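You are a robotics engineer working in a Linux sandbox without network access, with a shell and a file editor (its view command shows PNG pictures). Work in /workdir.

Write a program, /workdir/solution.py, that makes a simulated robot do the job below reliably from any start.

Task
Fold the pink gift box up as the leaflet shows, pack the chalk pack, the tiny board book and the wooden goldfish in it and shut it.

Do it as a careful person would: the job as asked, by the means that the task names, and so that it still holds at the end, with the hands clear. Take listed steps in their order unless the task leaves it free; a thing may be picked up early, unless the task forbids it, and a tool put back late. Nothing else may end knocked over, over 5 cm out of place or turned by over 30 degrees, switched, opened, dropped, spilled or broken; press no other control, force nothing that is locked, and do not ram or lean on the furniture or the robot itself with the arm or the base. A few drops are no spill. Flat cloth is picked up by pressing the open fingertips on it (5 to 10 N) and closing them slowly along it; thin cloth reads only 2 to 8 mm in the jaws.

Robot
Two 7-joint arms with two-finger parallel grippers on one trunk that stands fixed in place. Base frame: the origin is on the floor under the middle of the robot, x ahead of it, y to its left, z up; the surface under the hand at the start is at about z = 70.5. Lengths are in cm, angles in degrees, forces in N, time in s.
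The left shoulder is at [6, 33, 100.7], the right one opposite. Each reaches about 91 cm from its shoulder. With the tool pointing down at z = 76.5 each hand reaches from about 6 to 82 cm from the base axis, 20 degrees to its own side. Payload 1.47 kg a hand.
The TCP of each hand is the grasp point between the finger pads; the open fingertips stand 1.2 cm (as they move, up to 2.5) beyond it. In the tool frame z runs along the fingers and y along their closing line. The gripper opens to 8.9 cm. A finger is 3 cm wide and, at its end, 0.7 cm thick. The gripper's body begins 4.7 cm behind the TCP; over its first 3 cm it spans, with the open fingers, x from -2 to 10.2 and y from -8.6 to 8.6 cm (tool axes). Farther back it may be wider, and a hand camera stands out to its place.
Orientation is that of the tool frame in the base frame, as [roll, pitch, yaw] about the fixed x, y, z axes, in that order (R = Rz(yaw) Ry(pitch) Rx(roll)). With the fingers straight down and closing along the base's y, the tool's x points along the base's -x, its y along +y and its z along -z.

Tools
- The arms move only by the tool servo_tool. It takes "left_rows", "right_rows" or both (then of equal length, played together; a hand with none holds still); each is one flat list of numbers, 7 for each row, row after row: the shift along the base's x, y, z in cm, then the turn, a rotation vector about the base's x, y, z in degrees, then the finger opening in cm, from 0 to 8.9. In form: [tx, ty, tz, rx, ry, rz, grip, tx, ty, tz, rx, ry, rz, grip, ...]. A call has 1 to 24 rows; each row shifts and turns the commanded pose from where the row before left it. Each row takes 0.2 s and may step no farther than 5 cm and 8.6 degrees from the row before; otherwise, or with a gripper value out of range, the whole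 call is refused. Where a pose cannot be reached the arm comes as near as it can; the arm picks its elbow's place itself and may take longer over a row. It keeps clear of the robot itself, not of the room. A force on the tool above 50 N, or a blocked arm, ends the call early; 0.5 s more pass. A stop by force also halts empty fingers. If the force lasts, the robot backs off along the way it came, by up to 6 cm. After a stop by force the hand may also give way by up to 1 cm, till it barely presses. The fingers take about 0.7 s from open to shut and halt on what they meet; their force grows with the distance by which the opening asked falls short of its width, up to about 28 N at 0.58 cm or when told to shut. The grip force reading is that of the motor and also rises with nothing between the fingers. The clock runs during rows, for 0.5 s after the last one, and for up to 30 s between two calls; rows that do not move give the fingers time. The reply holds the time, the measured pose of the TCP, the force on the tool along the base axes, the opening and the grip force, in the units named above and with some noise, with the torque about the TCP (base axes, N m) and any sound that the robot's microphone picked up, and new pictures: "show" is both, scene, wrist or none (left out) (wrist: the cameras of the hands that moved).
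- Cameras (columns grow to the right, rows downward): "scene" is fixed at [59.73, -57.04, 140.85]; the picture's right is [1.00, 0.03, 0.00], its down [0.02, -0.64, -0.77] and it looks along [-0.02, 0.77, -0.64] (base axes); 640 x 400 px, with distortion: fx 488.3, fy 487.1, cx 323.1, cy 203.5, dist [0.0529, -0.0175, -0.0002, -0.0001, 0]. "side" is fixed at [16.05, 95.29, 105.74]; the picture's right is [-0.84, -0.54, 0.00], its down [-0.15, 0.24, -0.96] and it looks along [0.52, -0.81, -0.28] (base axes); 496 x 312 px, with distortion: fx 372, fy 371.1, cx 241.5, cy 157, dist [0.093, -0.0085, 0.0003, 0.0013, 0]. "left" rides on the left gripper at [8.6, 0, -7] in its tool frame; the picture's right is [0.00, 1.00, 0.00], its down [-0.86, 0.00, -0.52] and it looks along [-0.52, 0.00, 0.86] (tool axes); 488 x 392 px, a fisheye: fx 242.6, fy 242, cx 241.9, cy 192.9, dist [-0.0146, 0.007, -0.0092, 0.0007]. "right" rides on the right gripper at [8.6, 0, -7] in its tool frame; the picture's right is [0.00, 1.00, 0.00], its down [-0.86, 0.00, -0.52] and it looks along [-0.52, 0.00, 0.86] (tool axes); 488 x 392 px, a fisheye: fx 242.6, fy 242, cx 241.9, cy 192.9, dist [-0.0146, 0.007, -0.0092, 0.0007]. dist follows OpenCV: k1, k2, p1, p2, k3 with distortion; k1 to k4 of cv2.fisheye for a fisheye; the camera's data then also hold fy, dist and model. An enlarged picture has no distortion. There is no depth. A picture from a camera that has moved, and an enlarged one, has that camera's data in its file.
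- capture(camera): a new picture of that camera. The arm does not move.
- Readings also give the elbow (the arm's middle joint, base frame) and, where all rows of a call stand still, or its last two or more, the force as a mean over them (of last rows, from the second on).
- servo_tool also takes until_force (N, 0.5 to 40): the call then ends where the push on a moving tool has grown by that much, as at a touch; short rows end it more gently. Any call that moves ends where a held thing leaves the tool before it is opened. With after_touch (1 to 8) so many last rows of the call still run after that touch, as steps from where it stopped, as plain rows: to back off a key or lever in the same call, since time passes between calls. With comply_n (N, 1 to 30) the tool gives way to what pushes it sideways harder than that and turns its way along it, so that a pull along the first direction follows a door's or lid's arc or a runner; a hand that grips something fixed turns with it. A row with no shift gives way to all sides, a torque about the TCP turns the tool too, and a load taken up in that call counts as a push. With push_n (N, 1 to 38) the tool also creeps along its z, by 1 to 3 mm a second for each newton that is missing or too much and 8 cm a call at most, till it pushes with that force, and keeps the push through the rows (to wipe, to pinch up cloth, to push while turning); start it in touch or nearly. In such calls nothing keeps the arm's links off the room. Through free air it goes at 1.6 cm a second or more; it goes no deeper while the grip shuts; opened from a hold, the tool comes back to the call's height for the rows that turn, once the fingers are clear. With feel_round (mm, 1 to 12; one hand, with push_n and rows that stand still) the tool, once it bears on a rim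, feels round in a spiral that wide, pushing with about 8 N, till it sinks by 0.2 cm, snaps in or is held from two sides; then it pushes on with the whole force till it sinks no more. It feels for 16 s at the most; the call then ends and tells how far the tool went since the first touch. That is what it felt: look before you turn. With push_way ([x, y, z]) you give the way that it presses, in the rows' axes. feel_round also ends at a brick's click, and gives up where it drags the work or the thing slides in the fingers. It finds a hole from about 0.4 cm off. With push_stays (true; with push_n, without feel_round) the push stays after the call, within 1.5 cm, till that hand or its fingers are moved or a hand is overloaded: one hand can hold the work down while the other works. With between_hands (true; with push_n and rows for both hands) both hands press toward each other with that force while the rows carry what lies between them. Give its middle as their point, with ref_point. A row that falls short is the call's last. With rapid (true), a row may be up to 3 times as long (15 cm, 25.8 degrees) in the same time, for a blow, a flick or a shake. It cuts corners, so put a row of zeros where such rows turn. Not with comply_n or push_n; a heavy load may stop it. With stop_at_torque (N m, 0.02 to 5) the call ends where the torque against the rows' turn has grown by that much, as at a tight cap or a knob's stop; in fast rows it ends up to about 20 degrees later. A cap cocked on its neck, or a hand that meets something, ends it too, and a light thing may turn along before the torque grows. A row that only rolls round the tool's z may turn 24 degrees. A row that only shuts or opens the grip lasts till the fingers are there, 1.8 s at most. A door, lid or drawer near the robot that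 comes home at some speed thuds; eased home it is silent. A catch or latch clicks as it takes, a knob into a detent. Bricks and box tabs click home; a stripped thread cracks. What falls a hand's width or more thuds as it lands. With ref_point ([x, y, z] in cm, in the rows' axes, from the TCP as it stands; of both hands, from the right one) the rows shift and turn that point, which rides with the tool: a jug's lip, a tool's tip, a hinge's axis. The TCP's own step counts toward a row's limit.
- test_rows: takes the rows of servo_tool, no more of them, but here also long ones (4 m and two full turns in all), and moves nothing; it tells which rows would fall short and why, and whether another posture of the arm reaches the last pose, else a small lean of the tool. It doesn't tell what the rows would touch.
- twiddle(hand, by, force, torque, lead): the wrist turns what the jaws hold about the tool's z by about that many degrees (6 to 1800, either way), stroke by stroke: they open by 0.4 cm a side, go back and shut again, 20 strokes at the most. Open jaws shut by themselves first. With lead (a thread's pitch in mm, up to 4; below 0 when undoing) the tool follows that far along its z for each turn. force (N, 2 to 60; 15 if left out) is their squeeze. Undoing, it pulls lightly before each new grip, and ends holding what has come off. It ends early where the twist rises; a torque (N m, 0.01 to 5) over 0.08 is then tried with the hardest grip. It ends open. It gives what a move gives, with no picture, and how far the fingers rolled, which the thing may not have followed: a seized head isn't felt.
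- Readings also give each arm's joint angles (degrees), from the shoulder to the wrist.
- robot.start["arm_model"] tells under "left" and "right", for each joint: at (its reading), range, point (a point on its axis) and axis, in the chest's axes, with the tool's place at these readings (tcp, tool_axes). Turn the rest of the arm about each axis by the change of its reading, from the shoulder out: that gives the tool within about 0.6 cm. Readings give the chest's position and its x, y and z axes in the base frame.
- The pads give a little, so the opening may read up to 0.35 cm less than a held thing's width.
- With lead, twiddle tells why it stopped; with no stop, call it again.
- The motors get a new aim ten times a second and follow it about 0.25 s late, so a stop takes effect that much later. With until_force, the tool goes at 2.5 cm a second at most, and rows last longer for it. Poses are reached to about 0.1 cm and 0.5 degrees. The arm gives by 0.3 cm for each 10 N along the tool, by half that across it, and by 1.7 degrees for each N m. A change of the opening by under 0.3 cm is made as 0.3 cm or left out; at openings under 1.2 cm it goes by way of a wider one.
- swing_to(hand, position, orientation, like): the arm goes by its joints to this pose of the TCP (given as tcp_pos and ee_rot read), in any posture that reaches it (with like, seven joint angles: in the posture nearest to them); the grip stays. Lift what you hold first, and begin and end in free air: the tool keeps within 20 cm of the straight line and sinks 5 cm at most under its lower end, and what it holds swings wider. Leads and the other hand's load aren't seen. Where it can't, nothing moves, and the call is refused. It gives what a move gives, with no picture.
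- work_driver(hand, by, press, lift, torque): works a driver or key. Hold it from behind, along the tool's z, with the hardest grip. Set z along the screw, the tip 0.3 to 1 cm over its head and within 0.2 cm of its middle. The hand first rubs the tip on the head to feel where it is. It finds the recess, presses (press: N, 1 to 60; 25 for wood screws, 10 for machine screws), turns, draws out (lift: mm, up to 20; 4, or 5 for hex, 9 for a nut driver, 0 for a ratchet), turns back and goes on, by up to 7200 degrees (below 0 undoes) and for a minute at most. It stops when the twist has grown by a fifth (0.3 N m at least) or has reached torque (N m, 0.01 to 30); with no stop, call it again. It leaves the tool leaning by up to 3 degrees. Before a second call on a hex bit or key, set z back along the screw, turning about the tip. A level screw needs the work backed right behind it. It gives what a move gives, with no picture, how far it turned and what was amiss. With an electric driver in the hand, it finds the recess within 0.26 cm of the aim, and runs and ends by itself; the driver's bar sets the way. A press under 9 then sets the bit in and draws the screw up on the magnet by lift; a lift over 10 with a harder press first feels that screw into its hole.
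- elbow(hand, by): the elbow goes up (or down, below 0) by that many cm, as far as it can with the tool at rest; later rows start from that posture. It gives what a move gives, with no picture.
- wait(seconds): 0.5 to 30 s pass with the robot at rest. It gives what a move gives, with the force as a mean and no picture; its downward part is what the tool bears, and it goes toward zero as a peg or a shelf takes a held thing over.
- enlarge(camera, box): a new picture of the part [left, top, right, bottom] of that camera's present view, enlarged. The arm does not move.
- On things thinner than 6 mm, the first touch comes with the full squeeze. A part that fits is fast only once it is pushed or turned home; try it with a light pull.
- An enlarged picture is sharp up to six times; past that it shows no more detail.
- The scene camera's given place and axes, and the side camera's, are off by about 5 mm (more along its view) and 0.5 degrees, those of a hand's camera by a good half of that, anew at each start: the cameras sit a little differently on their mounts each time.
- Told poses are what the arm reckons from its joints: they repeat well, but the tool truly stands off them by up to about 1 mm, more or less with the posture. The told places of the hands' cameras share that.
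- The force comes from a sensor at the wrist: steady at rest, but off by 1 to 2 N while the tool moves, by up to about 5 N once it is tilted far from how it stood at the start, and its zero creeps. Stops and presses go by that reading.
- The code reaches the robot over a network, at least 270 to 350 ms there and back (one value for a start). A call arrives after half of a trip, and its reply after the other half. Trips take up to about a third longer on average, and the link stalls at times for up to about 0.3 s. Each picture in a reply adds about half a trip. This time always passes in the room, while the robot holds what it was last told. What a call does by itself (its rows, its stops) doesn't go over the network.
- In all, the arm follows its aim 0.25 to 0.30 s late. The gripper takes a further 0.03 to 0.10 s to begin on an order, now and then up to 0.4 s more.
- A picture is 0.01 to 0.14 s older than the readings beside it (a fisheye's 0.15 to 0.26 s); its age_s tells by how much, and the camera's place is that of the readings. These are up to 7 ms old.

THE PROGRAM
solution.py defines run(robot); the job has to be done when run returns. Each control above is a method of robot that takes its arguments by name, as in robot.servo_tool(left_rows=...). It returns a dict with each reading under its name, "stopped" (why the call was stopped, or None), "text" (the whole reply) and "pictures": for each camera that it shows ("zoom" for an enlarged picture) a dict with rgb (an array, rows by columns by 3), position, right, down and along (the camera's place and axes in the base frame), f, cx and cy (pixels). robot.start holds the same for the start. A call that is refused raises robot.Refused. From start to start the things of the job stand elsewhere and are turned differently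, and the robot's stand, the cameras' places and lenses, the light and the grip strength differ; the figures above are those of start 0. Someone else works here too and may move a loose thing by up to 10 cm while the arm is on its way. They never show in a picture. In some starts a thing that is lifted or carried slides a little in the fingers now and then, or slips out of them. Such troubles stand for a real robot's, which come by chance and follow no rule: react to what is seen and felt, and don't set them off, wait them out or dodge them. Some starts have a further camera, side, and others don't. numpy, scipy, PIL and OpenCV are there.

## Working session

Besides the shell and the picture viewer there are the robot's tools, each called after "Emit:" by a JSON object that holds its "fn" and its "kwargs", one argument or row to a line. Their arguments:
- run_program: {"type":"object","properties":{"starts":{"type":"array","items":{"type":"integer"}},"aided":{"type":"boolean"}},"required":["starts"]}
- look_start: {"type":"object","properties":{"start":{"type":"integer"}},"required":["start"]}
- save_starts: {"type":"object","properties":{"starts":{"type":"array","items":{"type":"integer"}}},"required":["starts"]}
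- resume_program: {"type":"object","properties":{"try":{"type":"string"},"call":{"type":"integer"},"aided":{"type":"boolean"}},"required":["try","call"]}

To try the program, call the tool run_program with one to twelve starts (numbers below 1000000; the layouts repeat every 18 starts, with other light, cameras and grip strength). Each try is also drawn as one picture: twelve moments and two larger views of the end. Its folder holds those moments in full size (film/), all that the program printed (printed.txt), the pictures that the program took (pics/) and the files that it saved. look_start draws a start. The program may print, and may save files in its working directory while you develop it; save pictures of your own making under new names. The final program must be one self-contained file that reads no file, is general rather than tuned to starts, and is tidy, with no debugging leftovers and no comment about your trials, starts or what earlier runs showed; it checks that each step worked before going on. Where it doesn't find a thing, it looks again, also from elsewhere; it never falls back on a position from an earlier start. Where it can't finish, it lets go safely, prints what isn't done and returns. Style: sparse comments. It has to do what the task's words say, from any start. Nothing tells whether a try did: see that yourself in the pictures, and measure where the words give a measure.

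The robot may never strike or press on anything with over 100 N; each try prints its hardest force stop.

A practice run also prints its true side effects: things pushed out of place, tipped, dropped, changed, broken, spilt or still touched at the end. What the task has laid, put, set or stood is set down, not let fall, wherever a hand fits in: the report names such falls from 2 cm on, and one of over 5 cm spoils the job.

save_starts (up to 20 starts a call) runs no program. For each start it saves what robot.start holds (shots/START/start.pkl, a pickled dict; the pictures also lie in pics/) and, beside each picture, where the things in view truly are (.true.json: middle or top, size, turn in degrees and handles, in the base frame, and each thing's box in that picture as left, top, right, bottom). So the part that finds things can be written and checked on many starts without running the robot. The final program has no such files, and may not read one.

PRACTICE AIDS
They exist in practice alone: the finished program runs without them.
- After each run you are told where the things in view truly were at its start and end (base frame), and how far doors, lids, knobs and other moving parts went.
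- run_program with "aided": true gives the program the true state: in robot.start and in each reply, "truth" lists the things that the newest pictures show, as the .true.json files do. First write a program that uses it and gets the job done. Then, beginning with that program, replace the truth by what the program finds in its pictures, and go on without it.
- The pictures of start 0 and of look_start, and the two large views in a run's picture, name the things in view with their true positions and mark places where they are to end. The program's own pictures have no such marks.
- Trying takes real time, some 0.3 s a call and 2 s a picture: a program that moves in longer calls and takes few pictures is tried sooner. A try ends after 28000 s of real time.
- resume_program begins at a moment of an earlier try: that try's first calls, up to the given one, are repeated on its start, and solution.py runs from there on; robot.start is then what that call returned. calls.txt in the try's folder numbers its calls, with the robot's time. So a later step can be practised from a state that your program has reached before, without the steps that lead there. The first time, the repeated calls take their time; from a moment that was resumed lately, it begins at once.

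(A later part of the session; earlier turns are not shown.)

```bash
cd /workdir; for n in 131; do echo == $n; cut -c1-190 runs/073_start$n/log.txt | grep -v "^   swing" | sed -n '/pack the chalk/,$p' | head -90; done
```

```text
== 131
# pack the chalk pack 0 n 244 t 731.3
  plan FOR_PACKING -1 [58.5 20.  24. ] lack [0.] [1.1] 1.9s
 look 31 n 248 [58.4 19.8 24.1] d [-0.1 -0.2  0.1]  err [-0.06  0.02  0.08]  0.2s
 look 32 n 259 [58.6 19.7 24.4] d [ 0.1 -0.1  0.3] lbe=86 lfe=95 rbe=86(90) err [ 0.05 -0.1   0.45]  0.2s
   ! 260 pack/stow:1566 ['right hand out of reach, approached as far as the arm can: row 16 (row 16: joint 7 at its end (1 is at the shoulder); short by 1.8']
   ! 261 pack/put_back:1582 ['right hand out of reach, approached as far as the arm can: row 2 (row 2: joint 7 at its end (1 is at the shoulder); short by 3.0 c']
pack the chalk pack: the right hand can't reach
   ! 263 retreat/back_off/leave:988 ['right hand out of reach, approached as far as the arm can: row 8 (row 8: joint 7 at its end (1 is at the shoulder); short by 1.0 c']
   ! 264 retreat/back_off/leave:988 ['right hand out of reach, approached as far as the arm can: row 2 (row 2: joint 7 at its end (1 is at the shoulder); short by 2.5 c']
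 look 33 n 273 [58.4 19.7 24. ] d [-0.1 -0.  -0.5] lfe=95(90) rbe=86 err [-0.1  -0.11 -0.07]  0.5s
 look 34 n 278 [58.6 19.7 24.7] d [0.2 0.1 0.7] lfe=95 err [ 0.06 -0.05  0.55]  0.2s
  toy chalk pack n 277 [58.9  18.58 26.57  6.15  4.25] ([57.9, 18.2, 71.6], 25)
# pack the tiny board book 0 n 278 t 827.5
  plan FOR_PACKING -1 None lack [0.] [0.5] 1.9s
 look 35 n 292 [58.5 19.7 24.4] d [-0.1 -0.  -0.3] rbe=86(90) err [ 0.   -0.1   0.44]  0.2s
   ! 293 pack/stow:1566 ['right hand out of reach, approached as far as the arm can: row 17 (row 17: joint 7 at its end (1 is at the shoulder); short by 0.8']
   ! 294 pack/stow:1566 ['right hand out of reach, approached as far as the arm can: row 8 (row 8: joint 7 at its end (1 is at the shoulder); short by 0.5 c']
   ! 295 pack/put_back:1582 ['right hand out of reach, approached as far as the arm can: row 13 (row 13: joint 7 at its end (1 is at the shoulder); short by 0.6']
pack the tiny board book: the right hand can't reach
   ! 297 retreat/back_off/leave:988 ['right hand out of reach, approached as far as the arm can: row 8 (row 8: joint 7 at its end (1 is at the shoulder); short by 0.5 c']
   ! 298 retreat/back_off/leave:988 ['right hand out of reach, approached as far as the arm can: row 2 (row 2: joint 7 at its end (1 is at the shoulder); short by 2.4 c']
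 look 36 n 305 [58.4 19.7 24.1] d [-0.1  0.  -0.3] lfe=95(90) rbe=86 err [-0.09 -0.1   0.05]  0.6s
 look 37 n 310 [58.6 19.8 24.6] d [0.2 0.1 0.6] lfe=95 err [ 0.12 -0.04  0.5 ]  0.2s
  toy chalk pack n 309 [58.89 18.52 25.02  6.19  4.23] ([57.9, 18.2, 71.6], 25)
  toy chalk pack n 311 [58.75 18.46 24.78  6.36  4.3 ] ([57.9, 18.2, 71.6], 25)
  toy chalk pack n 312 [58.73 18.57 23.96  6.27  4.47] ([57.9, 18.2, 71.6], 25)
# pack the tiny board book 1 n 312 t 935.9
  plan FOR_PACKING -1 None lack [0.] [0.3] 1.9s
 look 38 n 325 [58.4 19.7 23.8] d [-0.2 -0.  -0.8] rbe=86(90) err [-0.08 -0.07 -0.18]  0.1s
 look 39 n 329 [58.4 19.7 23.8] d [0. 0. 0.] lfe=95(90) rbe=86 err [-0.08 -0.07 -0.34]  0.1s
  toy tiny board book n 328 [61.34 18.01 23.96  6.73  5.74] ([60.2, 17.9, 73.2], 24)
# pack the wooden goldfish 0 n 329 t 983.1
   ! 331 pack/push_aside:1595 ['right hand out of reach, approached as far as the arm can: row 3 (row 3: joint 7 at its end (1 is at the shoulder); short by 1.0 c']
pack the wooden goldfish: the right hand can't reach
   ! 333 retreat/back_off/leave:988 ['right hand out of reach, approached as far as the arm can: row 8 (row 8: joint 7 at its end (1 is at the shoulder); short by 1.9 c']
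   ! 334 retreat/back_off/leave:988 ['right hand out of reach, approached as far as the arm can: row 2 (row 2: joint 7 at its end (1 is at the shoulder); short by 1.4 c']
 look 40 n 341 [58.3 19.7 24. ] d [-0.1  0.   0.2]  err [-0.16 -0.05 -0.05]  0.5s
 look 41 n 345 [58.6 19.8 24.6] d [0.3 0.  0.6]  err [ 0.12 -0.03  0.46]  0.2s
  toy tiny board book n 344 [61.3  18.   23.2   6.73  5.68] ([60.2, 17.9, 73.2], 24)
  toy tiny board book n 346 [61.13 18.61 23.2   6.63  5.74] ([60.2, 17.9, 73.2], 24)
  toy tiny board book n 347 [61.65 17.49 23.2   6.57  5.65] ([60.2, 17.9, 73.2], 24)
# pack the wooden goldfish 1 n 347 t 1034.1
  plan FOR_PACKING -1 None lack [0.] [0.3] 1.8s
 look 42 n 361 [58.5 19.8 23.8] d [-0.1  0.  -0.8] lfe=95 rbe=86(90) err [-0.06 -0.1  -0.15]  0.1s
   ! 362 pack/stow:1566 ['right hand out of reach, approached as far as the arm can: row 18 (row 18: joint 7 at its end (1 is at the shoulder); short by 0.5']
   ! 366 pack/put_back:1582 ['right hand out of reach, approached as far as the arm can: row 6 (row 6: joint 7 at its end (1 is at the shoulder); short by 1.5 c']
pack the wooden goldfish: the right hand can't reach
   ! 368 retreat/back_off/leave:988 ['right hand out of reach, approached as far as the arm can: row 10 (row 10: joint 7 at its end (1 is at the shoulder); short by 1.5']
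   ! 369 retreat/back_off/leave:988 ['right hand out of reach, approached as far as the arm can: row 2 (row 2: joint 7 at its end (1 is at the shoulder); short by 0.8 c']
 look 43 n 378 [58.5 19.8 23.9] d [-0.   0.   0.1] lfe=95(90) rbe=86 err [-0.11 -0.07 -0.26]  0.4s
 look 44 n 382 [58.7 19.8 24.6] d [ 0.2 -0.   0.7] lfe=95 err [ 0.1  -0.11  0.83]  0.3s
  toy tiny board book n 381 [61.73 17.55 26.57  6.71  5.7 ] ([60.5, 17.6, 73.2], 26)
  toy wooden goldfish n 381 [56.98 24.89 25.02  6.65  3.81] ([56.5, 24.9, 71.6], 16)
 look 45 n 388 [58.5 19.7 24. ] d [-0.2 -0.  -0.7] lfe=95(90) err [-0.14 -0.15 -0.06]  0.5s
# fold the right wing 0 n 388 t 1148.4
  plan FOR_WING -1 [58.5 22.  -6. ] lack [0.] [0.] 0.5s
 look 46 n 394 [58.4 19.9 24.5] d [-0.1  0.1  0.5] lbe=86(90) err [-0.11  0.05  0.29]  0.2s
 look 47 n 399 [58.5 21.8 -6.1] d [ 0.  -0.2 -0.1]  err [-0.09  0.01  0.01]  0.2s
 look 48 n 411 [58.5 21.8 -6.5] d [ 0.   0.  -0.4] lbe=86 rw=93(87) err [-0.06  0.05 -0.36]  0.6s
# fold the left wing 0 n 411 t 1214.1
  plan FOR_WING 1 [57.5 20.  12. ] lack [0.] [0.] 2.2s
 look 49 n 416 [58.6 21.8 -7.1] d [ 0.  -0.1 -0.5] lfe=95 rbe=86(90) err [-0.03 -0.13 -0.71]  0.1s
 look 50 n 419 [57.5 20.1 10.2] d [ 0.   0.1 -1.8]  err [-0.17  0.01 -0.43]  0.2s
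  plan FOR_WING 1 None lack [0.] [1.3] 2.3s
 look 51 n 428 [57.4 20.1 10.8] d [-0.1 -0.   0.6] lfe=95(90) lw=93(89) rbe=86 err [-0.05 -0.03  0.25]  0.9s
# bend the flap 0 n 428 t 1272.1
 look 52 n 433 [57.4 19.8  9.3] d [-0.1 -0.2 -1.5] lfe=95 lw=93 rbe=86(90) err [-0.12 -0.17 -1.68]  0.2s
 look 53 n 442 [57.7 20.   9.7] d [0.3 0.2 0.4] flap=45(48) lid=3(1) err [-0.09 -0.16 -0.97]  0.6s
# shut the lid 0 n 442 t 1318.2
  plan FOR_SHUTTING 1 [ 57.5  30.  -36. ] lack [2.7] [0.] 4.2s
 look 54 n 450 [57.5 20.1 10.9] d [-0.2  0.   1.2] lbe=86(90) lfe=95(90) lw=93(89) rbe=86 rw=93 err [-0.1   0.07  1.09]  0.2s
 look 55 n 453 [ 57.6  29.9 -37.7] d [ 0.1 -0.1 -1.7]  err [ 0.06 -0.01 -0.83]  0.2s
   ! 456 shut/tuck/back_up/look/go_to_look:1013 ['left hand out of reach, approached as far as the arm can: row 11 (row 11: joint 6, 7 at its end (1 is at the shoulder); short by 0']
 look 56 n 460 [ 57.4  29.8 -37.7] d [-0.1 -0.1  0. ] flap=41(48) lbe=86 rbe=86(90) rw=93(86) err [-0.07 -0.02 -0.61]  0.4s
 look 57 n 462 [ 57.2  29.8 -37.8] d [-0.2 -0.  -0. ] flap=39 lbe=86(90) lfe=95 rw=93(86) err [-0.08 -0.24 -0.26]  0.2s
 look 58 n 470 [ 56.2  30.6 -38. ] d [-1.   0.8 -0.2] flap=98 lid=79(77) err [-0.31 -0.04 -0.08]  0.5s
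 look 59 n 481 [ 56.3  30.6 -38.1] d [ 0.1  0.  -0.1] flap=97(95) lfe=95(90) lid=84(84) rbe=86 err [-0.19 -0.01 -0.04]  1.6s
# shut the lid 1 n 481 t 1433.3
 look 60 n 489 [ 56.3  30.6 -38.3] d [ 0.   0.  -0.3] flap=97(94) lbe=86 lid=83(84) err [-0.15  0.01 -0.45]  1.6s
# shut the lid 2 n 489 t 1453.2
 look 61 n 498 [ 56.3  30.6 -38.1] d [-0.  -0.   0.2] flap=97(95) lid=83(84) err [-0.19 -0.1  -0.43]  0.9s
# shut the lid 3 n 498 t 1474.9
 look 62 n 507 [ 56.3  30.6 -37.9] d [-0.   0.   0.2] flap=98(94) lid=83(84) err [-0.22 -0.05 -0.25]  1.5s
exit
END n 507 t 1495.9
```

```bash
cd /workdir; for n in 111 112 114; do echo == $n; cut -c1-170 runs/073_start$n/log.txt | grep -v "^ look\|^  plan\|^# .* 0 n"; done; grep -n "stow\|put_back\|take:" runs/073_start131/trace.txt | head -40 | cut -c1-170
```

```text
== 111
   swing 3 survey:1034 right [ 46  -2 -49   0   6   0  -4]
calibrate 0.000 [62.25 22.44 -4.97] err [ 0.05  0.04 -0.01] [ 0.04  0.1  -0.29  0.07  0.33 -0.07] [ 0.2   0.01  0.04 -0.07  0.13  0.09] 1.6s []
survey edge 46.25 tray [ 60.75 -13.25  93.     0.68] things cm2 643.6875
  toy tiny board book n 2 [ 60.89 -17.6  101.31   5.25   5.15] ([60.7, -18.0, 71.9], 103)
   swing 156 look/go_to_look:1017 left [ 40   5 -35   1 -18  -7  14]
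   ! 189 lock_side:1401 ['heard: click, click']
   swing 196 look/go_to_look:1017 left [-113  -56  126    3  -30  -18   23]
   ! 230 lock_side:1398 ['heard: click, click']
  toy wooden goldfish n 285 [ 60.18 -13.63  93.58   6.8    3.59] ([60.0, -14.0, 71.9], 99)
   swing 326 fold_wing/go_to_look:1017 right [ 51 -11 -60   0  30  -2 -19]
END n 391 t 1141.2
== 112
calibrate 0.000 [55.07 25.31 14.72] err [0.07 0.11 0.04] [-0.12  0.14 -0.16 -0.05 -0.06 -0.14] [-0.2   0.29  0.56  0.23  0.23  0.17] 2.3s []
survey edge 36.25 tray [ 53.5  -14.75 171.     0.64] things cm2 1179.5625
  toy chalk pack n 2 [ 48.86  -7.81 165.96   6.79   4.06] ([48.5, -9.4, 71.9], 164)
   swing 155 fold_ears/steady/clamp/now_holding/look/go_to_look:1017 left [ 43   7 -35   2 -21 -11  17]
   swing 181 raise_side/steady/bring/take_along/stand_back/go_to_look:1017 left [ 42   6 -36   2 -17  -8  14]
   ! 203 lock_side:1401 ['heard: click, click']
   swing 210 look/go_to_look:1017 left [-116  -61  129    3  -30  -18   24]
   ! 240 lock_side:1398 ['heard: click, click']
   swing 370 shut/tuck/back_up/look/go_to_look:1017 left [ 137  -53 -143   -1   20    3  -18]
# shut the lid 1 n 394 t 1146.4
# shut the lid 2 n 402 t 1166.5
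END n 411 t 1188.4
== 114
calibrate 0.000 [ 58.32  26.61 -22.15] err [0.12 0.11 0.21] [ 0.03  0.04  0.18 -0.01  0.28  0.1 ] [ 0.04  0.05 -0.08 -0.21  0.05 -0.1 ] 1.6s []
survey edge 46.25 tray [ 61.25 -12.5   81.     0.72] things cm2 646.1875
   swing 155 look/go_to_look:1017 left [ 52  10 -44   2 -24 -12  19]
   ! 187 lock_side:1398 ['heard: click, click']
   swing 195 look/go_to_look:1017 left [-113  -57  126    3  -30  -18   23]
   ! 224 lock_side:1398 ['heard: click, click']
  toy wooden goldfish n 293 [ 54.5   18.12 180.     7.     3.75] ([54.2, 18.4, 71.6], 1)
   swing 344 look/go_to_look:1017 left [ 41   6 -35   2 -22  -9  17]
END n 377 t 1127.5
286:     251 t755 pack/take:1526 R21 [ -4.85 -30.53   7.6 ] F[1 0 0] w6.59 q[18,51,9,68,-16,67,-50]   
289:     253 t759 pack/take:1536 R3 [ -4.84 -30.68   3.64] F[1 0 0] w5.81 q[18,54,8,70,-17,63,-49]   
290:     254 t761 pack/take:1536 R6 [ -4.78 -30.74   1.46] F[1 1 0] w5.81 q[18,56,8,70,-17,61,-49] {'until_force': 5}  
291:     255 t763 pack/take:1541 R7 [ -4.81 -30.76   1.24] F[1 1 0] w4.22 q[18,56,8,70,-17,61,-49]   
292:     256 t769 pack/stow:1559 R24 [ -3.81 -29.7    4.42] F[ 1  0 -1] w4.22 q[32,48,-12,80,6,50,61]   
293:     257 t773 pack/stow:1559 R16 [ -1.01 -26.98   4.44] F[ 1  0 -1] w4.22 q[45,52,-30,81,33,45,161]   
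294:     258 t774 pack/stow/views:996 L2 [ 4.99  8.8  27.63] F[0 0 0] w8.88 q[-3,14,-1,96,18,75,74]   
296:   ! 260 pack/stow:1566 ['right hand out of reach, approached as far as the arm can: row 16 (row 16: joint 7 at its end (1 is at the shoulder); short by 1.8']
297:     260 t780 pack/stow:1566 R19 [-1.13 -0.91  8.16] F[ 1  1 -1] w4.22 q[77,88,-92,56,90,83,176]   
298:   ! 261 pack/put_back:1582 ['right hand out of reach, approached as far as the arm can: row 2 (row 2: joint 7 at its end (1 is at the shoulder); short by 3.0 c']
299:     261 t781 pack/put_back:1582 R19 [-1.12 -1.14  9.12] F[ 1  1 -1] w4.22 q[77,87,-92,57,89,84,176]   
325:     279 t837 pack/take:1526 R24 [  2.02 -22.52  13.55] F[1 0 0] w8.21 q[12,50,20,68,-9,53,-45]   
326:     280 t842 pack/take:1526 R22 [  3.81 -23.64   8.12] F[1 0 0] w7.58 q[21,66,-1,45,22,66,95]   
329:     282 t849 pack/take:1526 R24 [  3.85 -23.52   7.92] F[ 1  0 -1] w7.58 q[16,61,18,55,-13,57,-58]   
330:     283 t853 pack/take:1526 R14 [  3.89 -23.37   7.78] F[ 1  1 -1] w7.58 q[13,63,29,56,-34,59,-147]   
333:     285 t856 pack/take:1536 R3 [  4.19 -23.51   3.87] F[1 1 0] w6.88 q[14,67,28,54,-34,56,-146]   
334:     286 t858 pack/take:1536 R6 [  4.2  -23.47   1.61] F[1 0 0] w6.88 q[14,69,27,54,-35,55,-146] {'until_force': 5}  
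335:     287 t861 pack/take:1541 R7 [  4.26 -23.5    1.31] F[1 0 0] w5.22 q[14,69,27,54,-35,55,-146]   
336:     288 t866 pack/stow:1559 R24 [  1.34 -27.06   4.48] F[ 1  0 -1] w5.22 q[18,54,10,72,-13,46,-42]   
337:     289 t872 pack/stow:1559 R24 [ -0.89 -27.03   4.47] F[ 1  1 -1] w5.22 q[40,51,-21,80,23,42,109]   
338:     290 t875 pack/stow:1559 R8 [ -1.09 -26.98   4.42] F[ 1  0 -1] w5.22 q[46,54,-31,80,34,45,160]   
339:     291 t876 pack/stow/views:996 L2 [ 5.08  8.89 27.81] F[0 0 0] w8.88 q[-2,14,-2,96,19,75,74]   
341:   ! 293 pack/stow:1566 ['right hand out of reach, approached as far as the arm can: row 17 (row 17: joint 7 at its end (1 is at the shoulder); short by 0.8']
342:     293 t881 pack/stow:1566 R17 [-0.09 -2.43  7.92] F[ 1  0 -1] w5.22 q[75,88,-92,55,90,83,175]   
343:   ! 294 pack/stow:1566 ['right hand out of reach, approached as far as the arm can: row 8 (row 8: joint 7 at its end (1 is at the shoulder); short by 0.5 c']
344:     294 t884 pack/stow:1566 R13 [ 0.13 -2.22  4.71] F[ 1  1 -1] w5.22 q[74,90,-89,54,90,80,175] {'until_force': 4}  
345:   ! 295 pack/put_back:1582 ['right hand out of reach, approached as far as the arm can: row 13 (row 13: joint 7 at its end (1 is at the shoulder); short by 0.6']
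346:     295 t887 pack/put_back:1582 R15 [  4.18 -22.03   8.77] F[ 1  1 -1] w5.22 q[58,88,-93,53,91,83,176]   
374:     314 t943 pack/take:1526 R11 [  4.19 -23.42   7.81] F[ 1  0 -1] w7.58 q[26,60,2,55,-6,55,-158]   
377:     316 t950 pack/take:1526 R24 [  4.07 -22.9    8.03] F[1 0 0] w7.58 q[30,64,-15,48,28,64,-5]   
378:     317 t954 pack/take:1526 R14 [  3.97 -22.07   8.26] F[1 1 1] w7.58 q[29,68,-21,42,41,71,90]   
381:     319 t958 pack/take:1536 R3 [  3.6  -22.09   4.07] F[1 1 0] w6.77 q[29,71,-20,43,42,68,87]   
382:     320 t960 pack/take:1536 R6 [  3.6  -22.07   1.84] F[1 1 0] w6.77 q[29,73,-19,42,42,66,87] {'until_force': 5}  
383:     321 t963 pack/take:1541 R7 [  3.64 -21.98   1.59] F[1 1 0] w5.22 q[29,73,-19,42,42,66,87]   
384:     322 t968 pack/stow:1559 R20 [ -0.99 -27.1    4.4 ] F[1 1 0] w5.22 q[57,54,-40,91,56,34,146]   
385:   elbow 323 pack/stow:1559 right 7 [ 57  54 -40  91  56  34 146] [ 40  46 -18  94  28  24 161] 1.6s
386:     323 t970 pack/stow:1559 L0 [ 0.01 18.26 27.85] F[0 0 0] w8.88 R0 [ -0.99 -27.04   4.42] F[1 0 0] w5.22   
387:     324 t971 pack/stow/views:996 L2 [ 0.02 18.26 27.84] F[0 0 0] w8.88 q[-5,-8,-7,123,19,62,94]   
389:     326 t976 pack/stow:1566 R17 [ 0.7  -2.35  7.65] F[1 0 0] w5.22 q[80,69,-60,71,60,50,176]   
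390:     327 t979 pack/stow:1566 R12 [ 0.76 -2.43  2.9 ] F[1 1 0] w5.22 q[78,73,-56,70,62,46,175] {'until_force': 4} STOP 
```

```bash
cd /workdir; cut -c1-190 runs/073_start112/log.txt | sed -n '/bend the flap/,$p'; grep "press_lid" runs/073_start11{2,1,4}/trace.txt | cut -c14-170; grep "toy " runs/073_start11*/trace.txt | awk '$0~/71\.6\]/' | cut -c14-150; grep -h "^# \|END" runs/073_start114/log.txt | awk '{printf "%s | ", $0} END {print ""}'
```

```text
# bend the flap 0 n 342 t 991.0
 look 44 n 347 [46.9 25.9  4. ] d [-0.  -0.1 -0.9] lfe=92 lw=93 err [-0.01 -0.09 -1.25]  0.2s
 look 45 n 356 [47.1 26.2  4.1] d [0.2 0.3 0.1] flap=49(49) lt=90 lid=-0(-0) err [ 0.13 -0.11 -1.14]  0.5s
# shut the lid 0 n 356 t 1037.8
  plan FOR_SHUTTING 1 [ 45.75  26.   -12.  ] lack [0.] [0.] 0.4s
 look 46 n 364 [46.7 26.4  4.1] d [-0.4  0.2  0. ] lfe=92(90) lt=90(86) lw=93(90) rw=91 err [0.08 0.24 0.24]  0.2s
 look 47 n 366 [ 45.7  25.9 -11.8] d [-0.  -0.1  0.2]  err [ 0.12  0.25 -0.09]  0.1s
   swing 370 shut/tuck/back_up/look/go_to_look:1017 left [ 137  -53 -143   -1   20    3  -18]
 look 48 n 373 [ 45.7  25.8 -12.2] d [-0.1 -0.2 -0.4] li=90 rw=91(88) err [ 0.06  0.09 -0.38]  0.3s
 look 49 n 376 [ 45.5  25.7 -12.7] d [-0.1 -0.  -0.5] flap=45 lfe=92 li=90(94) err [ 0.13 -0.06 -0.96]  0.2s
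 look 50 n 384 [ 44.5  26.1 -13.5] d [-1.   0.3 -0.7] flap=100 lid=79(76) err [-0.08 -0.02 -0.47]  0.5s
 look 51 n 394 [ 44.5  26.1 -13.4] d [-0.  0.  0.] flap=100(99) lfe=92(90) lid=81(79) err [-0.1   0.02 -0.21]  1.6s
# shut the lid 1 n 394 t 1146.4
 look 52 n 402 [ 44.4  26.2 -13.8] d [-0.1  0.1 -0.3] flap=101(98) lid=80(79) err [-0.03 -0.02 -0.35]  1.6s
# shut the lid 2 n 402 t 1166.5
 look 53 n 411 [ 44.3  26.1 -13.6] d [-0.  -0.   0.1] flap=100(88) lid=93(92) err [-0.05  0.05  0.02]  1.7s
END n 411 t 1188.4
t112/trace.txt:     385 t1125 shut/press_lid/let_go/leave:988 R10 [ 10.   -19.01  12.06] F[0 0 0] w0.00 q[36,38,-20,102,76,78,-43]   
t112/trace.txt:     386 t1127 shut/press_lid/let_go:1146 R2 [ 10.   -19.01  12.06] F[0 0 1] w0.00 q[36,38,-20,102,76,78,-42]   
t112/trace.txt:     387 t1130 shut/press_lid:1465 L12 [-3.66  0.01 10.09] F[-1  0  0] w0.00 q[0,-8,10,151,3,37,84]   
t112/trace.txt:     388 t1133 shut/press_lid:1465 L15 [-3.59  0.02  7.8 ] F[0 0 2] w0.00 q[0,-4,10,152,2,32,85] {'until_force': 9} STOP 
t112/trace.txt:     389 t1136 shut/press_lid:1466 L10 [-3.59  0.04  7.66] F[-3  1  9] w0.00 q[0,-4,10,152,2,32,85] {'push_n': 10}  
t112/trace.txt:     390 t1139 shut/press_lid/leave:988 L10 [-3.72  0.05 25.49] F[-1  0  0] w0.00 q[0,-24,8,137,4,66,83]   
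t112/trace.txt:     395 t1152 shut/press_lid:1465 L12 [-3.62 -0.09 10.18] F[-1  0  0] w0.00 q[-1,-8,11,151,2,37,85]   
t112/trace.txt:     396 t1155 shut/press_lid:1465 L15 [-3.52 -0.04  7.74] F[0 1 2] w0.00 q[-1,-4,12,152,1,32,85] {'until_force': 11} STOP 
t112/trace.txt:     397 t1158 shut/press_lid:1466 L10 [-3.52 -0.04  7.65] F[-3  0 11] w0.00 q[-2,-4,12,152,1,31,85] {'push_n': 12}  
t112/trace.txt:     398 t1161 shut/press_lid/leave:988 L10 [-3.65 -0.02 25.51] F[-1  0  0] w0.00 q[-1,-24,10,137,4,66,83]   
t112/trace.txt:     403 t1171 shut/press_lid/enter/stand_back/go_to_look:1013 R4 [ -4.35 -19.37  27.48] F[0 0 1] w8.88 q[66,-6,-14,124,8,45,120]   
t112/trace.txt:     404 t1174 shut/press_lid:1465 L12 [-3.62 -0.01 10.05] F[-1  0  0] w0.00 q[-2,-8,12,151,3,37,84]   
t112/trace.txt:     405 t1177 shut/press_lid:1465 L15 [-3.5   0.03  7.62] F[-1  0  0] w0.00 q[-3,-4,12,152,2,32,85] {'until_force': 13} STOP 
t112/trace.txt:     406 t1180 shut/press_lid:1466 L10 [-3.58  0.    5.62] F[-4  0  9] w0.00 q[-3,0,12,152,0,28,86] {'push_n': 14}  
t112/trace.txt:     407 t1183 shut/press_lid/leave:988 L10 [-3.6   0.03 23.57] F[-1  1  0] w0.00 q[-2,-23,10,139,5,63,82]   
t111/trace.txt:     382 t1119 shut/press_lid/let_go/leave:988 R10 [ 10.19 -19.09  12.01] F[-2 -1 -2] w0.00 q[-11,38,38,110,63,41,-34]   
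t111/trace.txt:     383 t1120 shut/press_lid/let_go:1146 R2 [ 10.15 -19.02  11.97] F[-1  0 -2] w0.00 q[-11,38,38,110,63,41,-34]   
t111/trace.txt:     384 t1123 shut/press_lid:1465 L11 [-3.56 -0.03 10.09] F[-1  0  0] w0.00 q[-29,12,35,130,-10,41,73]   
t111/trace.txt:     385 t1127 shut/press_lid:1465 L15 [-3.57  0.03  5.82] F[1 0 2] w0.00 q[-27,18,32,131,-16,35,77] {'until_force': 9}  
t111/trace.txt:     386 t1130 shut/press_lid:1466 L10 [-3.57 -0.01  5.7 ] F[-3 -2  9] w0.00 q[-26,18,32,131,-16,35,77] {'push_n': 10}  
t111/trace.txt:     387 t1133 shut/press_lid/leave:988 L11 [-3.63 -0.12 25.47] F[0 0 0] w0.00 q[-29,-4,34,118,3,66,64]   
t114/trace.txt:     367 t1104 shut/press_lid/let_go/leave:988 R10 [ 10.01 -18.92  12.01] F[1 1 0] w0.00 q[-20,44,49,112,54,34,-29]   
t114/trace.txt:   elbow 368 shut/press_lid/let_go/leave:988 right 7 [-20  44  49 112  54  34 -29] [  2  34  23 110  72  48 -38] 1.7s
t114/trace.txt:     368 t1106 shut/press_lid/let_go/leave:988 L0 [-3.94  8.82 27.87] F[ 1 -1 -1] w8.87 R0 [  9.95 -18.89  12.04] F[1 1 0] w0.00   
t114/trace.txt:     369 t1107 shut/press_lid/let_go:1146 R2 [ 10.   -18.9   12.05] F[2 1 0] w0.00 q[2,34,23,110,72,48,-37]   
t114/trace.txt:     370 t1110 shut/press_lid:1465 L11 [-3.66  0.   10.13] F[1 0 0] w0.00 q[17,10,-12,130,3,41,64]   
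t114/trace.txt:     371 t1114 shut/press_lid:1465 L15 [-3.61  0.01  5.81] F[ 1 -1  2] w0.00 q[19,16,-13,131,6,34,61] {'until_force': 9}  
t114/trace.txt:     372 t1117 shut/press_lid:1466 L10 [-3.59  0.01  5.69] F[-2 -2  9] w0.00 q[19,16,-13,131,7,34,61] {'push_n': 10}  
t114/trace.txt:     373 t1120 shut/press_lid/leave:988 L11 [-3.65  0.01 25.52] F[1 0 0] w0.00 q[20,-3,-14,117,-1,66,66]   
t111/trace.txt:  toy chalk pack n 257 [53.92 20.88 11.31  7.75  4.41] ([53.8, 21.0, 71.6], 12)
t111/trace.txt:  toy chalk pack n 273 [53.65 22.61 11.31  7.7   4.56] ([53.4, 22.7, 71.6], 12)
t111/trace.txt:  toy tiny board book n 273 [55.1  15.7  10.62  5.88  4.99] ([55.0, 15.8, 71.6], 11)
t111/trace.txt:  toy chalk pack n 304 [53.58 22.59 11.31  7.65  4.56] ([53.4, 22.7, 71.6], 12)
t111/trace.txt:  toy tiny board book n 304 [55.45 13.74 12.53  6.07  5.21] ([55.4, 14.0, 71.6], 13)
t111/trace.txt:  toy wooden goldfish n 304 [54.22 18.37 14.04  7.4   3.88] ([54.2, 18.6, 71.6], 17)
t112/trace.txt:  toy chalk pack n 269 [47.3  26.59  6.34  8.06  4.42] ([47.2, 26.6, 71.6], 6)
t112/trace.txt:  toy chalk pack n 285 [47.17 29.22  4.76  8.01  4.57] ([46.9, 29.3, 71.6], 5)
t112/trace.txt:  toy tiny board book n 285 [47.69 21.51  6.34  5.14  5.11] ([47.4, 21.5, 71.6], 97)
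t112/trace.txt:  toy chalk pack n 303 [47.15 29.22  5.19  7.99  4.53] ([46.9, 29.3, 71.6], 5)
t112/trace.txt:  toy tiny board book n 303 [48.19 19.11  9.46  5.18  5.1 ] ([47.9, 19.1, 71.6], 100)
t112/trace.txt:  toy wooden goldfish n 303 [ 47.5   24.38 180.     7.     3.75] ([47.2, 24.3, 71.6], 2)
t114/trace.txt:  toy chalk pack n 253 [54.38 20.62  0.    7.75  4.25] ([54.3, 20.8, 71.6], 1)
t114/trace.txt:  toy chalk pack n 271 [ 54.62  22.38 180.     7.25   4.25] ([54.3, 22.6, 71.6], 0)
t114/trace.txt:  toy tiny board book n 271 [54.25 15.25 90.    5.    5.  ] ([54.0, 15.5, 71.6], 90)
t114/trace.txt:  toy chalk pack n 293 [ 54.5   22.38 180.     7.5    4.25] ([54.3, 22.6, 71.6], 0)
t114/trace.txt:  toy tiny board book n 293 [54.25 13.38 90.    5.25  5.  ] ([54.1, 13.6, 71.6], 90)
t114/trace.txt:  toy wooden goldfish n 293 [ 54.5   18.12 180.     7.     3.75] ([54.2, 18.4, 71.6], 1)
# fold the front wall 0 n 5 t 17.4 | # lift the lid 0 n 34 t 90.4 | # lift the back wall 0 n 63 t 166.2 | # fold the back wall 0 n 78 t 213.3 | # straighten the lid 0 n 95 t 274.6 | # fold the right ears 0 n 114 t 328.7 | # fold the left ears 0 n 135 t 394.5 | # square the lid 0 n 158 t 467.4 | # raise the left wall 0 n 166 t 495.7 | # lock the left wall 0 n 182 t 539.6 | # raise the right wall 0 n 198 t 590.5 | # lock the right wall 0 n 221 t 655.0 | # pack the chalk pack 0 n 235 t 701.0 | # pack the tiny board book 0 n 254 t 755.7 | # pack the wooden goldfish 0 n 272 t 809.9 | # fold the right wing 0 n 300 t 884.5 | # fold the left wing 0 n 314 t 933.2 | # bend the flap 0 n 331 t 987.5 | # shut the lid 0 n 347 t 1040.0 | END n 377 t 1127.5 | 
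```

```bash
cd /workdir && ls && wc -l src/*.py && cat build.sh && cat dev/n1.py && cat src/z_dev.py
```

```text
aa.py
aa2.py
aa3.py
aa4.py
aa5.py
aa6.py
build.sh
c1.py
c2.py
c3.py
c4.py
c5.py
c6.py
chk.py
dev
dry.py
lb
lg
looks.py
mont.py
o1.py
opt.py
pics
r1.py
r2.py
r3.py
r4.py
r5.py
r6.py
r7.py
runs
shots
solution.py
src
src_v1
src_v2
src_v3
src_v4
src_v5
start0
sub.py
t1.py
t2.py
t3.py
t70.py
t71.py
t72.py
t73.py
t80.py
t81.py
t82.py
t83.py
tools_geom.py
tools_lay.py
tools_sheet.py
toytest.py
tv1.py
v
v.png
ve.py
ve2.py
ve3.py
vfit.py
vlib.py
vo.py
vres.py
vroom.py
wander.py
  387 src/a_core.py
  168 src/b_sight.py
  161 src/b_tfit.py
  229 src/c_ways.py
  537 src/d_ops.py
  229 src/e_main.py
  143 src/z_dev.py
 1854 total
#!/bin/bash
# dev build: ./build.sh dev/xN.py
cd /workdir; cat src/[a-y]_*.py src/z_dev.py $1 > solution.py; python3 -m pyflakes solution.py 2>/dev/null | grep -v redefinition; python3 -c "import ast;ast.parse(open('solution.py').read())"
MODE["net"]=False; MODE["limit"]=1500


import builtins, pickle, sys, time, traceback
_LOG, _TRACE = open("log.txt", "w"), open("trace.txt", "w")
np.set_printoptions(precision=2, suppress=True, linewidth=200)
def note(*a): builtins.print(*a, file=_LOG, flush=True); builtins.print(*a, file=_TRACE, flush=True)
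def trace(*a): builtins.print(*a, file=_TRACE, flush=True)
print = note
NAMES = {"front wall": "front", "back wall": "back", "tuck flap": "flap"}
def _name(t):
    n = t["name"][14:]
    return NAMES.get(n, n).replace(" outer wall", " outer").replace(" inner wall", " inner").replace(" wall top", " top").replace("lid wing", "wing")
def true_angles(T): return {_name(t): t["now"] for t in T.values() if "now" in t and "gift" in t["name"]}
def abbr(k): return "".join(w[0] for w in k.split()) if " " in k else k
def short(A, least=2.5): return " ".join("%s=%.0f" % (abbr(k), v) for k, v in sorted(A.items()) if abs(v) > least)
def true_place(T):
    b = T.get("pink gift box")
    if b is None: return None
    yaw = wrap(b["yaw"] + 90); c = np.array(b["centre"][:2]); num = 0; den = 25.
    for n, p in (("front wall", (-5.4, 0)), ("back wall", (5.4, 0)), ("left outer wall", (0, 8.83)), ("right outer wall", (0, -8.83))):
        t = T.get("pink gift box " + n)
        if t: w = np.dot(p, p); num += w * wrap(azimuth(np.array(t["pivot"][:2]) - c) - azimuth(p) - yaw); den += w
    return vec(*c, yaw + num / den)
CALLS, TRUTH, WATCH, LOOKS, MODE, JOB, BASE, STOP = [0], {}, set(), [0], {"net": True, "save": True, "limit": 1400, "tries": 4, "q": True}, [], {}, set()
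def _caller():
    f = sys._getframe(1); names = []
    while f:
        n = f.f_code.co_name
        if (n in Job.__dict__ or n in Bench.__dict__) and not n.startswith("_") and n not in ("do", "work", "fold_side", "go", "glide"): names.append("%s:%d" % (n, f.f_lineno) if not names else n)
        f = f.f_back
    return "/".join(names[::-1]) or "-"
def _scene(bot):
    if "truth" not in bot.api.start: return {}
    CALLS[0] += 1
    return {t["name"]: t for t in bot.api.capture(camera="scene").get("truth", [])}
_call = Robot.call
def _logged(self, control, **a):
    before = self.reading; r = _call(self, control, **a); CALLS[0] += 1; n = CALLS[0]
    if r.get("pictures"):
        TRUTH.clear(); TRUTH.update({t["name"]: t for t in r.get("truth", [])})
        for p in r["pictures"].values(): p["n"] = n
    ex = [l for l in r["text"].split("\n") if l.strip() and not l.startswith(("left_", "right_", "t:", "chest", "left joints", "right joints", "stopped", "picture", "Picture", "stops so far"))]
    who = _caller()
    if ex and control != "elbow": note("   !", n, who, [e[:130] for e in ex])
    if r.get("stopped") and ("until_force" not in a or "limit" in r["stopped"]) and "left the tool" not in r["stopped"]: note("   stopped", n, who, r["stopped"][:110])
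    if control == "elbow": trace("   elbow", n, who, a["hand"], round(a["by"]), np.round(before[a["hand"] + "_joint angles"]).astype(int), np.round(r[a["hand"] + "_joint angles"]).astype(int), "%.1fs" % (r["t"] - before["t"])); ex = []
    if control == "swing_to": note("   swing", n, who, a["hand"], (np.array(a["like"]) - before[a["hand"] + "_joint angles"]).round().astype(int))
    if JOB and JOB[0].box is not None:
        B = JOB[0].box; parts = []
        for s, h in HAND.items():
            if h + "_rows" in a or control != "servo_tool" or JOB[0].holder == s:
                F = vec(*r.get(h + "_mean force", r[h + "_wrist_force"])) @ B.axes
                parts.append("%s%s %s F%s w%.2f" % (h[0].upper(), len(a.get(h + "_rows", ())) // 7, B.local(tips_of(self.measured(s))).round(2), F.round(0).astype(int), self.measured(s)[2]) + (" q%s" % np.round(r[h + "_joint angles"]).astype(int).tolist()).replace(", ", ",") * (h + "_rows" in a and MODE["q"]))
        extra = ""
        if any(w in who for w in WATCH) and control == "servo_tool":
            T = _scene(self); tp = true_place(T)
            extra = "| %s | d %s" % (short({k: v + 1e-9 for k, v in true_angles(T).items() if abs(v - BASE.get(k, 0)) > 1.5}, 0), None if tp is None else (tp - B.place).round(1))
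        trace("    ", n, "t%.0f" % r["t"], who, " ".join(parts), {k: v for k, v in a.items() if k in ("until_force", "push_n")} or "", "STOP" if r.get("stopped") else "", extra)
    return r
Robot.call = _logged
_init = Job.__init__
def _logged_init(self, robot): _init(self, robot); JOB.append(self)
Job.__init__ = _logged_init
def _dump(self, views, prior, T):
    if not MODE["save"]: return
    pickle.dump(dict(views=[({k: v for k, v in w.picture.items() if k != "rgb"}, [s for s in HAND if self.mounts[s] is w.mount][0], w.other_hand) for w in views], truth=T, prior=prior,
                     mounts=self.mounts, result=(self.box.place, dict(self.box.angles)), who=_caller(), n=CALLS[0]), open("look%03d.pkl" % LOOKS[0], "wb"))
_update = Bench.update
def _logged_update(self, views):
    LOOKS[0] += 1; T = dict(TRUTH); T = _scene(self.bot) | T; tp, A = true_place(T), true_angles(T)
    prior = (self.box.place.copy(), dict(self.box.angles), dict(self.before), set(self.seated), self.held_at is CLAMP)
    t = time.process_time(); ok = _update(self, views); t = time.process_time() - t
    _dump(self, views, prior, T)
    got = self.box.angles
    shown = " ".join("%s=%.0f%s" % (abbr(k), v, "(%.0f)" % A[k] if k in A else "") for k, v in sorted(got.items()) if abs(A.get(k, v) - BASE.get(k, 0)) > 2.5 or k in prior[2] or abs(A.get(k, v) - v) > 6)
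    err = "" if tp is None else "err %s" % (self.box.place - tp).round(2)
    if MODE["net"] and tp is not None:
        off = {k: v for k, v in A.items() if k in got and abs(got[k] - v) > 10 and not (k[-3:] == "ear" and k.split()[0] in [HAND[s] for s in self.seated])}
        if off or not ok or np.abs((self.box.place - tp) / (0.6, 0.6, 2.5)).max() > 1:
            err += " NET %s" % list(off); self.box.place = tp; self.box.angles.update(off); self.before = {}; ok = True
    note(" look", LOOKS[0], "n", CALLS[0], self.box.place.round(1), "d", (self.box.place - prior[0]).round(1), shown, err, "" if ok else "UNSEEN", "%.1fs" % t)
    BASE.update(got); BASE.update(A)
    return ok
Bench.update = _logged_update
_work = Job.work
def _state(self):
    if MODE["save"]: pickle.dump({k: v for k, v in self.__dict__.items() if k not in ("bot", "room", "tolerated", "box", "held_at")} | {"box": self.box.__dict__, "sent": self.bot.sent, "queue": self.bot.queue,
        "held": [k for k, v in globals().items() if v is self.held_at and k.isupper()]}, open("state%04d.pkl" % CALLS[0], "wb"))
def _logged_work(self, what, done, step, look=None):
    def logged(n):
        if self.bot.reading["t"] > MODE["limit"] or n >= MODE["tries"]: raise SystemExit
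        note("#", what, n, "n", CALLS[0], "t", self.bot.reading["t"]); _state(self); step(n)
    if what in STOP: raise SystemExit
    if RESUME and what != RESUME[2]: return
    RESUME.clear()
    _work(self, what, done, logged, look)
Job.work = _logged_work
_plan = Bench.plan
def _logged_plan(self, needs, sides, *a):
    t = time.process_time(); s, goal = _plan(self, needs, sides, *a); t = time.process_time() - t
    if goal is not None or t > 1:
        g = self.box.place if goal is None else goal
        note("  plan", [k for k, v in globals().items() if v is needs][0], s, goal, "lack", needs.lack_of_room(s, g[None], self.room, 0).round(1), needs.lack_of_reach(s, g[None], self.bot.arms, 0).round(1), "%.1fs" % t)
    return s, goal
Bench.plan = _logged_plan
_calibrate = calibrate
def calibrate(box, silhouettes, mounts):
    prior = box.place.copy(); t = time.process_time(); m = _calibrate(box, silhouettes, mounts); t = time.process_time() - t
    T = dict(TRUTH); T = _scene(JOB[0].bot) | T; tp = true_place(T); _dump(JOB[0], [s.view for s in silhouettes], (prior,), T)
    note("calibrate %.3f" % m, box.place, "" if tp is None else "err %s" % (box.place - tp), mounts[1], mounts[-1], "%.1fs" % t, [(*t["centre"][:2], t["yaw"] % 180) for t in T.values() if "tray" in t["name"]])
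    TRUTH.update(T)
    return m
_survey = Bench.survey
def _logged_survey(self):
    r = _survey(self)
    note("survey edge", self.room.edge, "tray", self.room.tray, "things cm2", (self.room.from_things == 0).sum() / 16)
    if MODE["save"]: pickle.dump((self.room.__dict__, {k: self.bot.api.start[k] for k in ("arm_model", "chest position")}), open("room.pkl", "wb"))
    return r
Bench.survey = _logged_survey
_find_toy = find_toy
def find_toy(toy, view, floor, where):
    r = _find_toy(toy, view, floor, where); t = TRUTH.get(toy)
    if r is not None or t and floor == TRAY: (trace if r is None or t is None or np.linalg.norm(r[:2] - t["centre"][:2]) < .4 else note)("  toy", toy, "n", view.picture.get("n"), r, t and (t["centre"], round(t["yaw"] % 180)))
    return r
_run = run
RESUME = []
def _resume(robot):
    d, n, _ = RESUME; d = "/workdir/runs/" + d
    room, model = pickle.load(open(d + "/room.pkl", "rb")); S = pickle.load(open(d + "/state%04d.pkl" % n, "rb"))
    for k, v in model.items(): robot.start.setdefault(k, v)
    pickle.dump((room, model), open("room.pkl", "wb"))
    def survey(self):
        self.room = Room.__new__(Room); self.room.__dict__.update(room); self.box = Box(0, 0, 0); self.box.__dict__.update(S.pop("box"))
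        self.bot.sent, self.bot.queue, held = S.pop("sent"), S.pop("queue"), S.pop("held")
        self.__dict__.update(S); self.held_at = globals()[held[0]] if self.holder and held else LID_CLAMP if self.holder else None
        CALLS[0] = n; BASE.update(self.box.angles)
        return []
    Bench.survey = survey
def run(robot):
    try: RESUME and _resume(robot); _run(robot)
    except SystemExit: note("exit")
    except Exception: note(traceback.format_exc())
    note("END n", CALLS[0], "t", JOB[0].bot.reading["t"])
```

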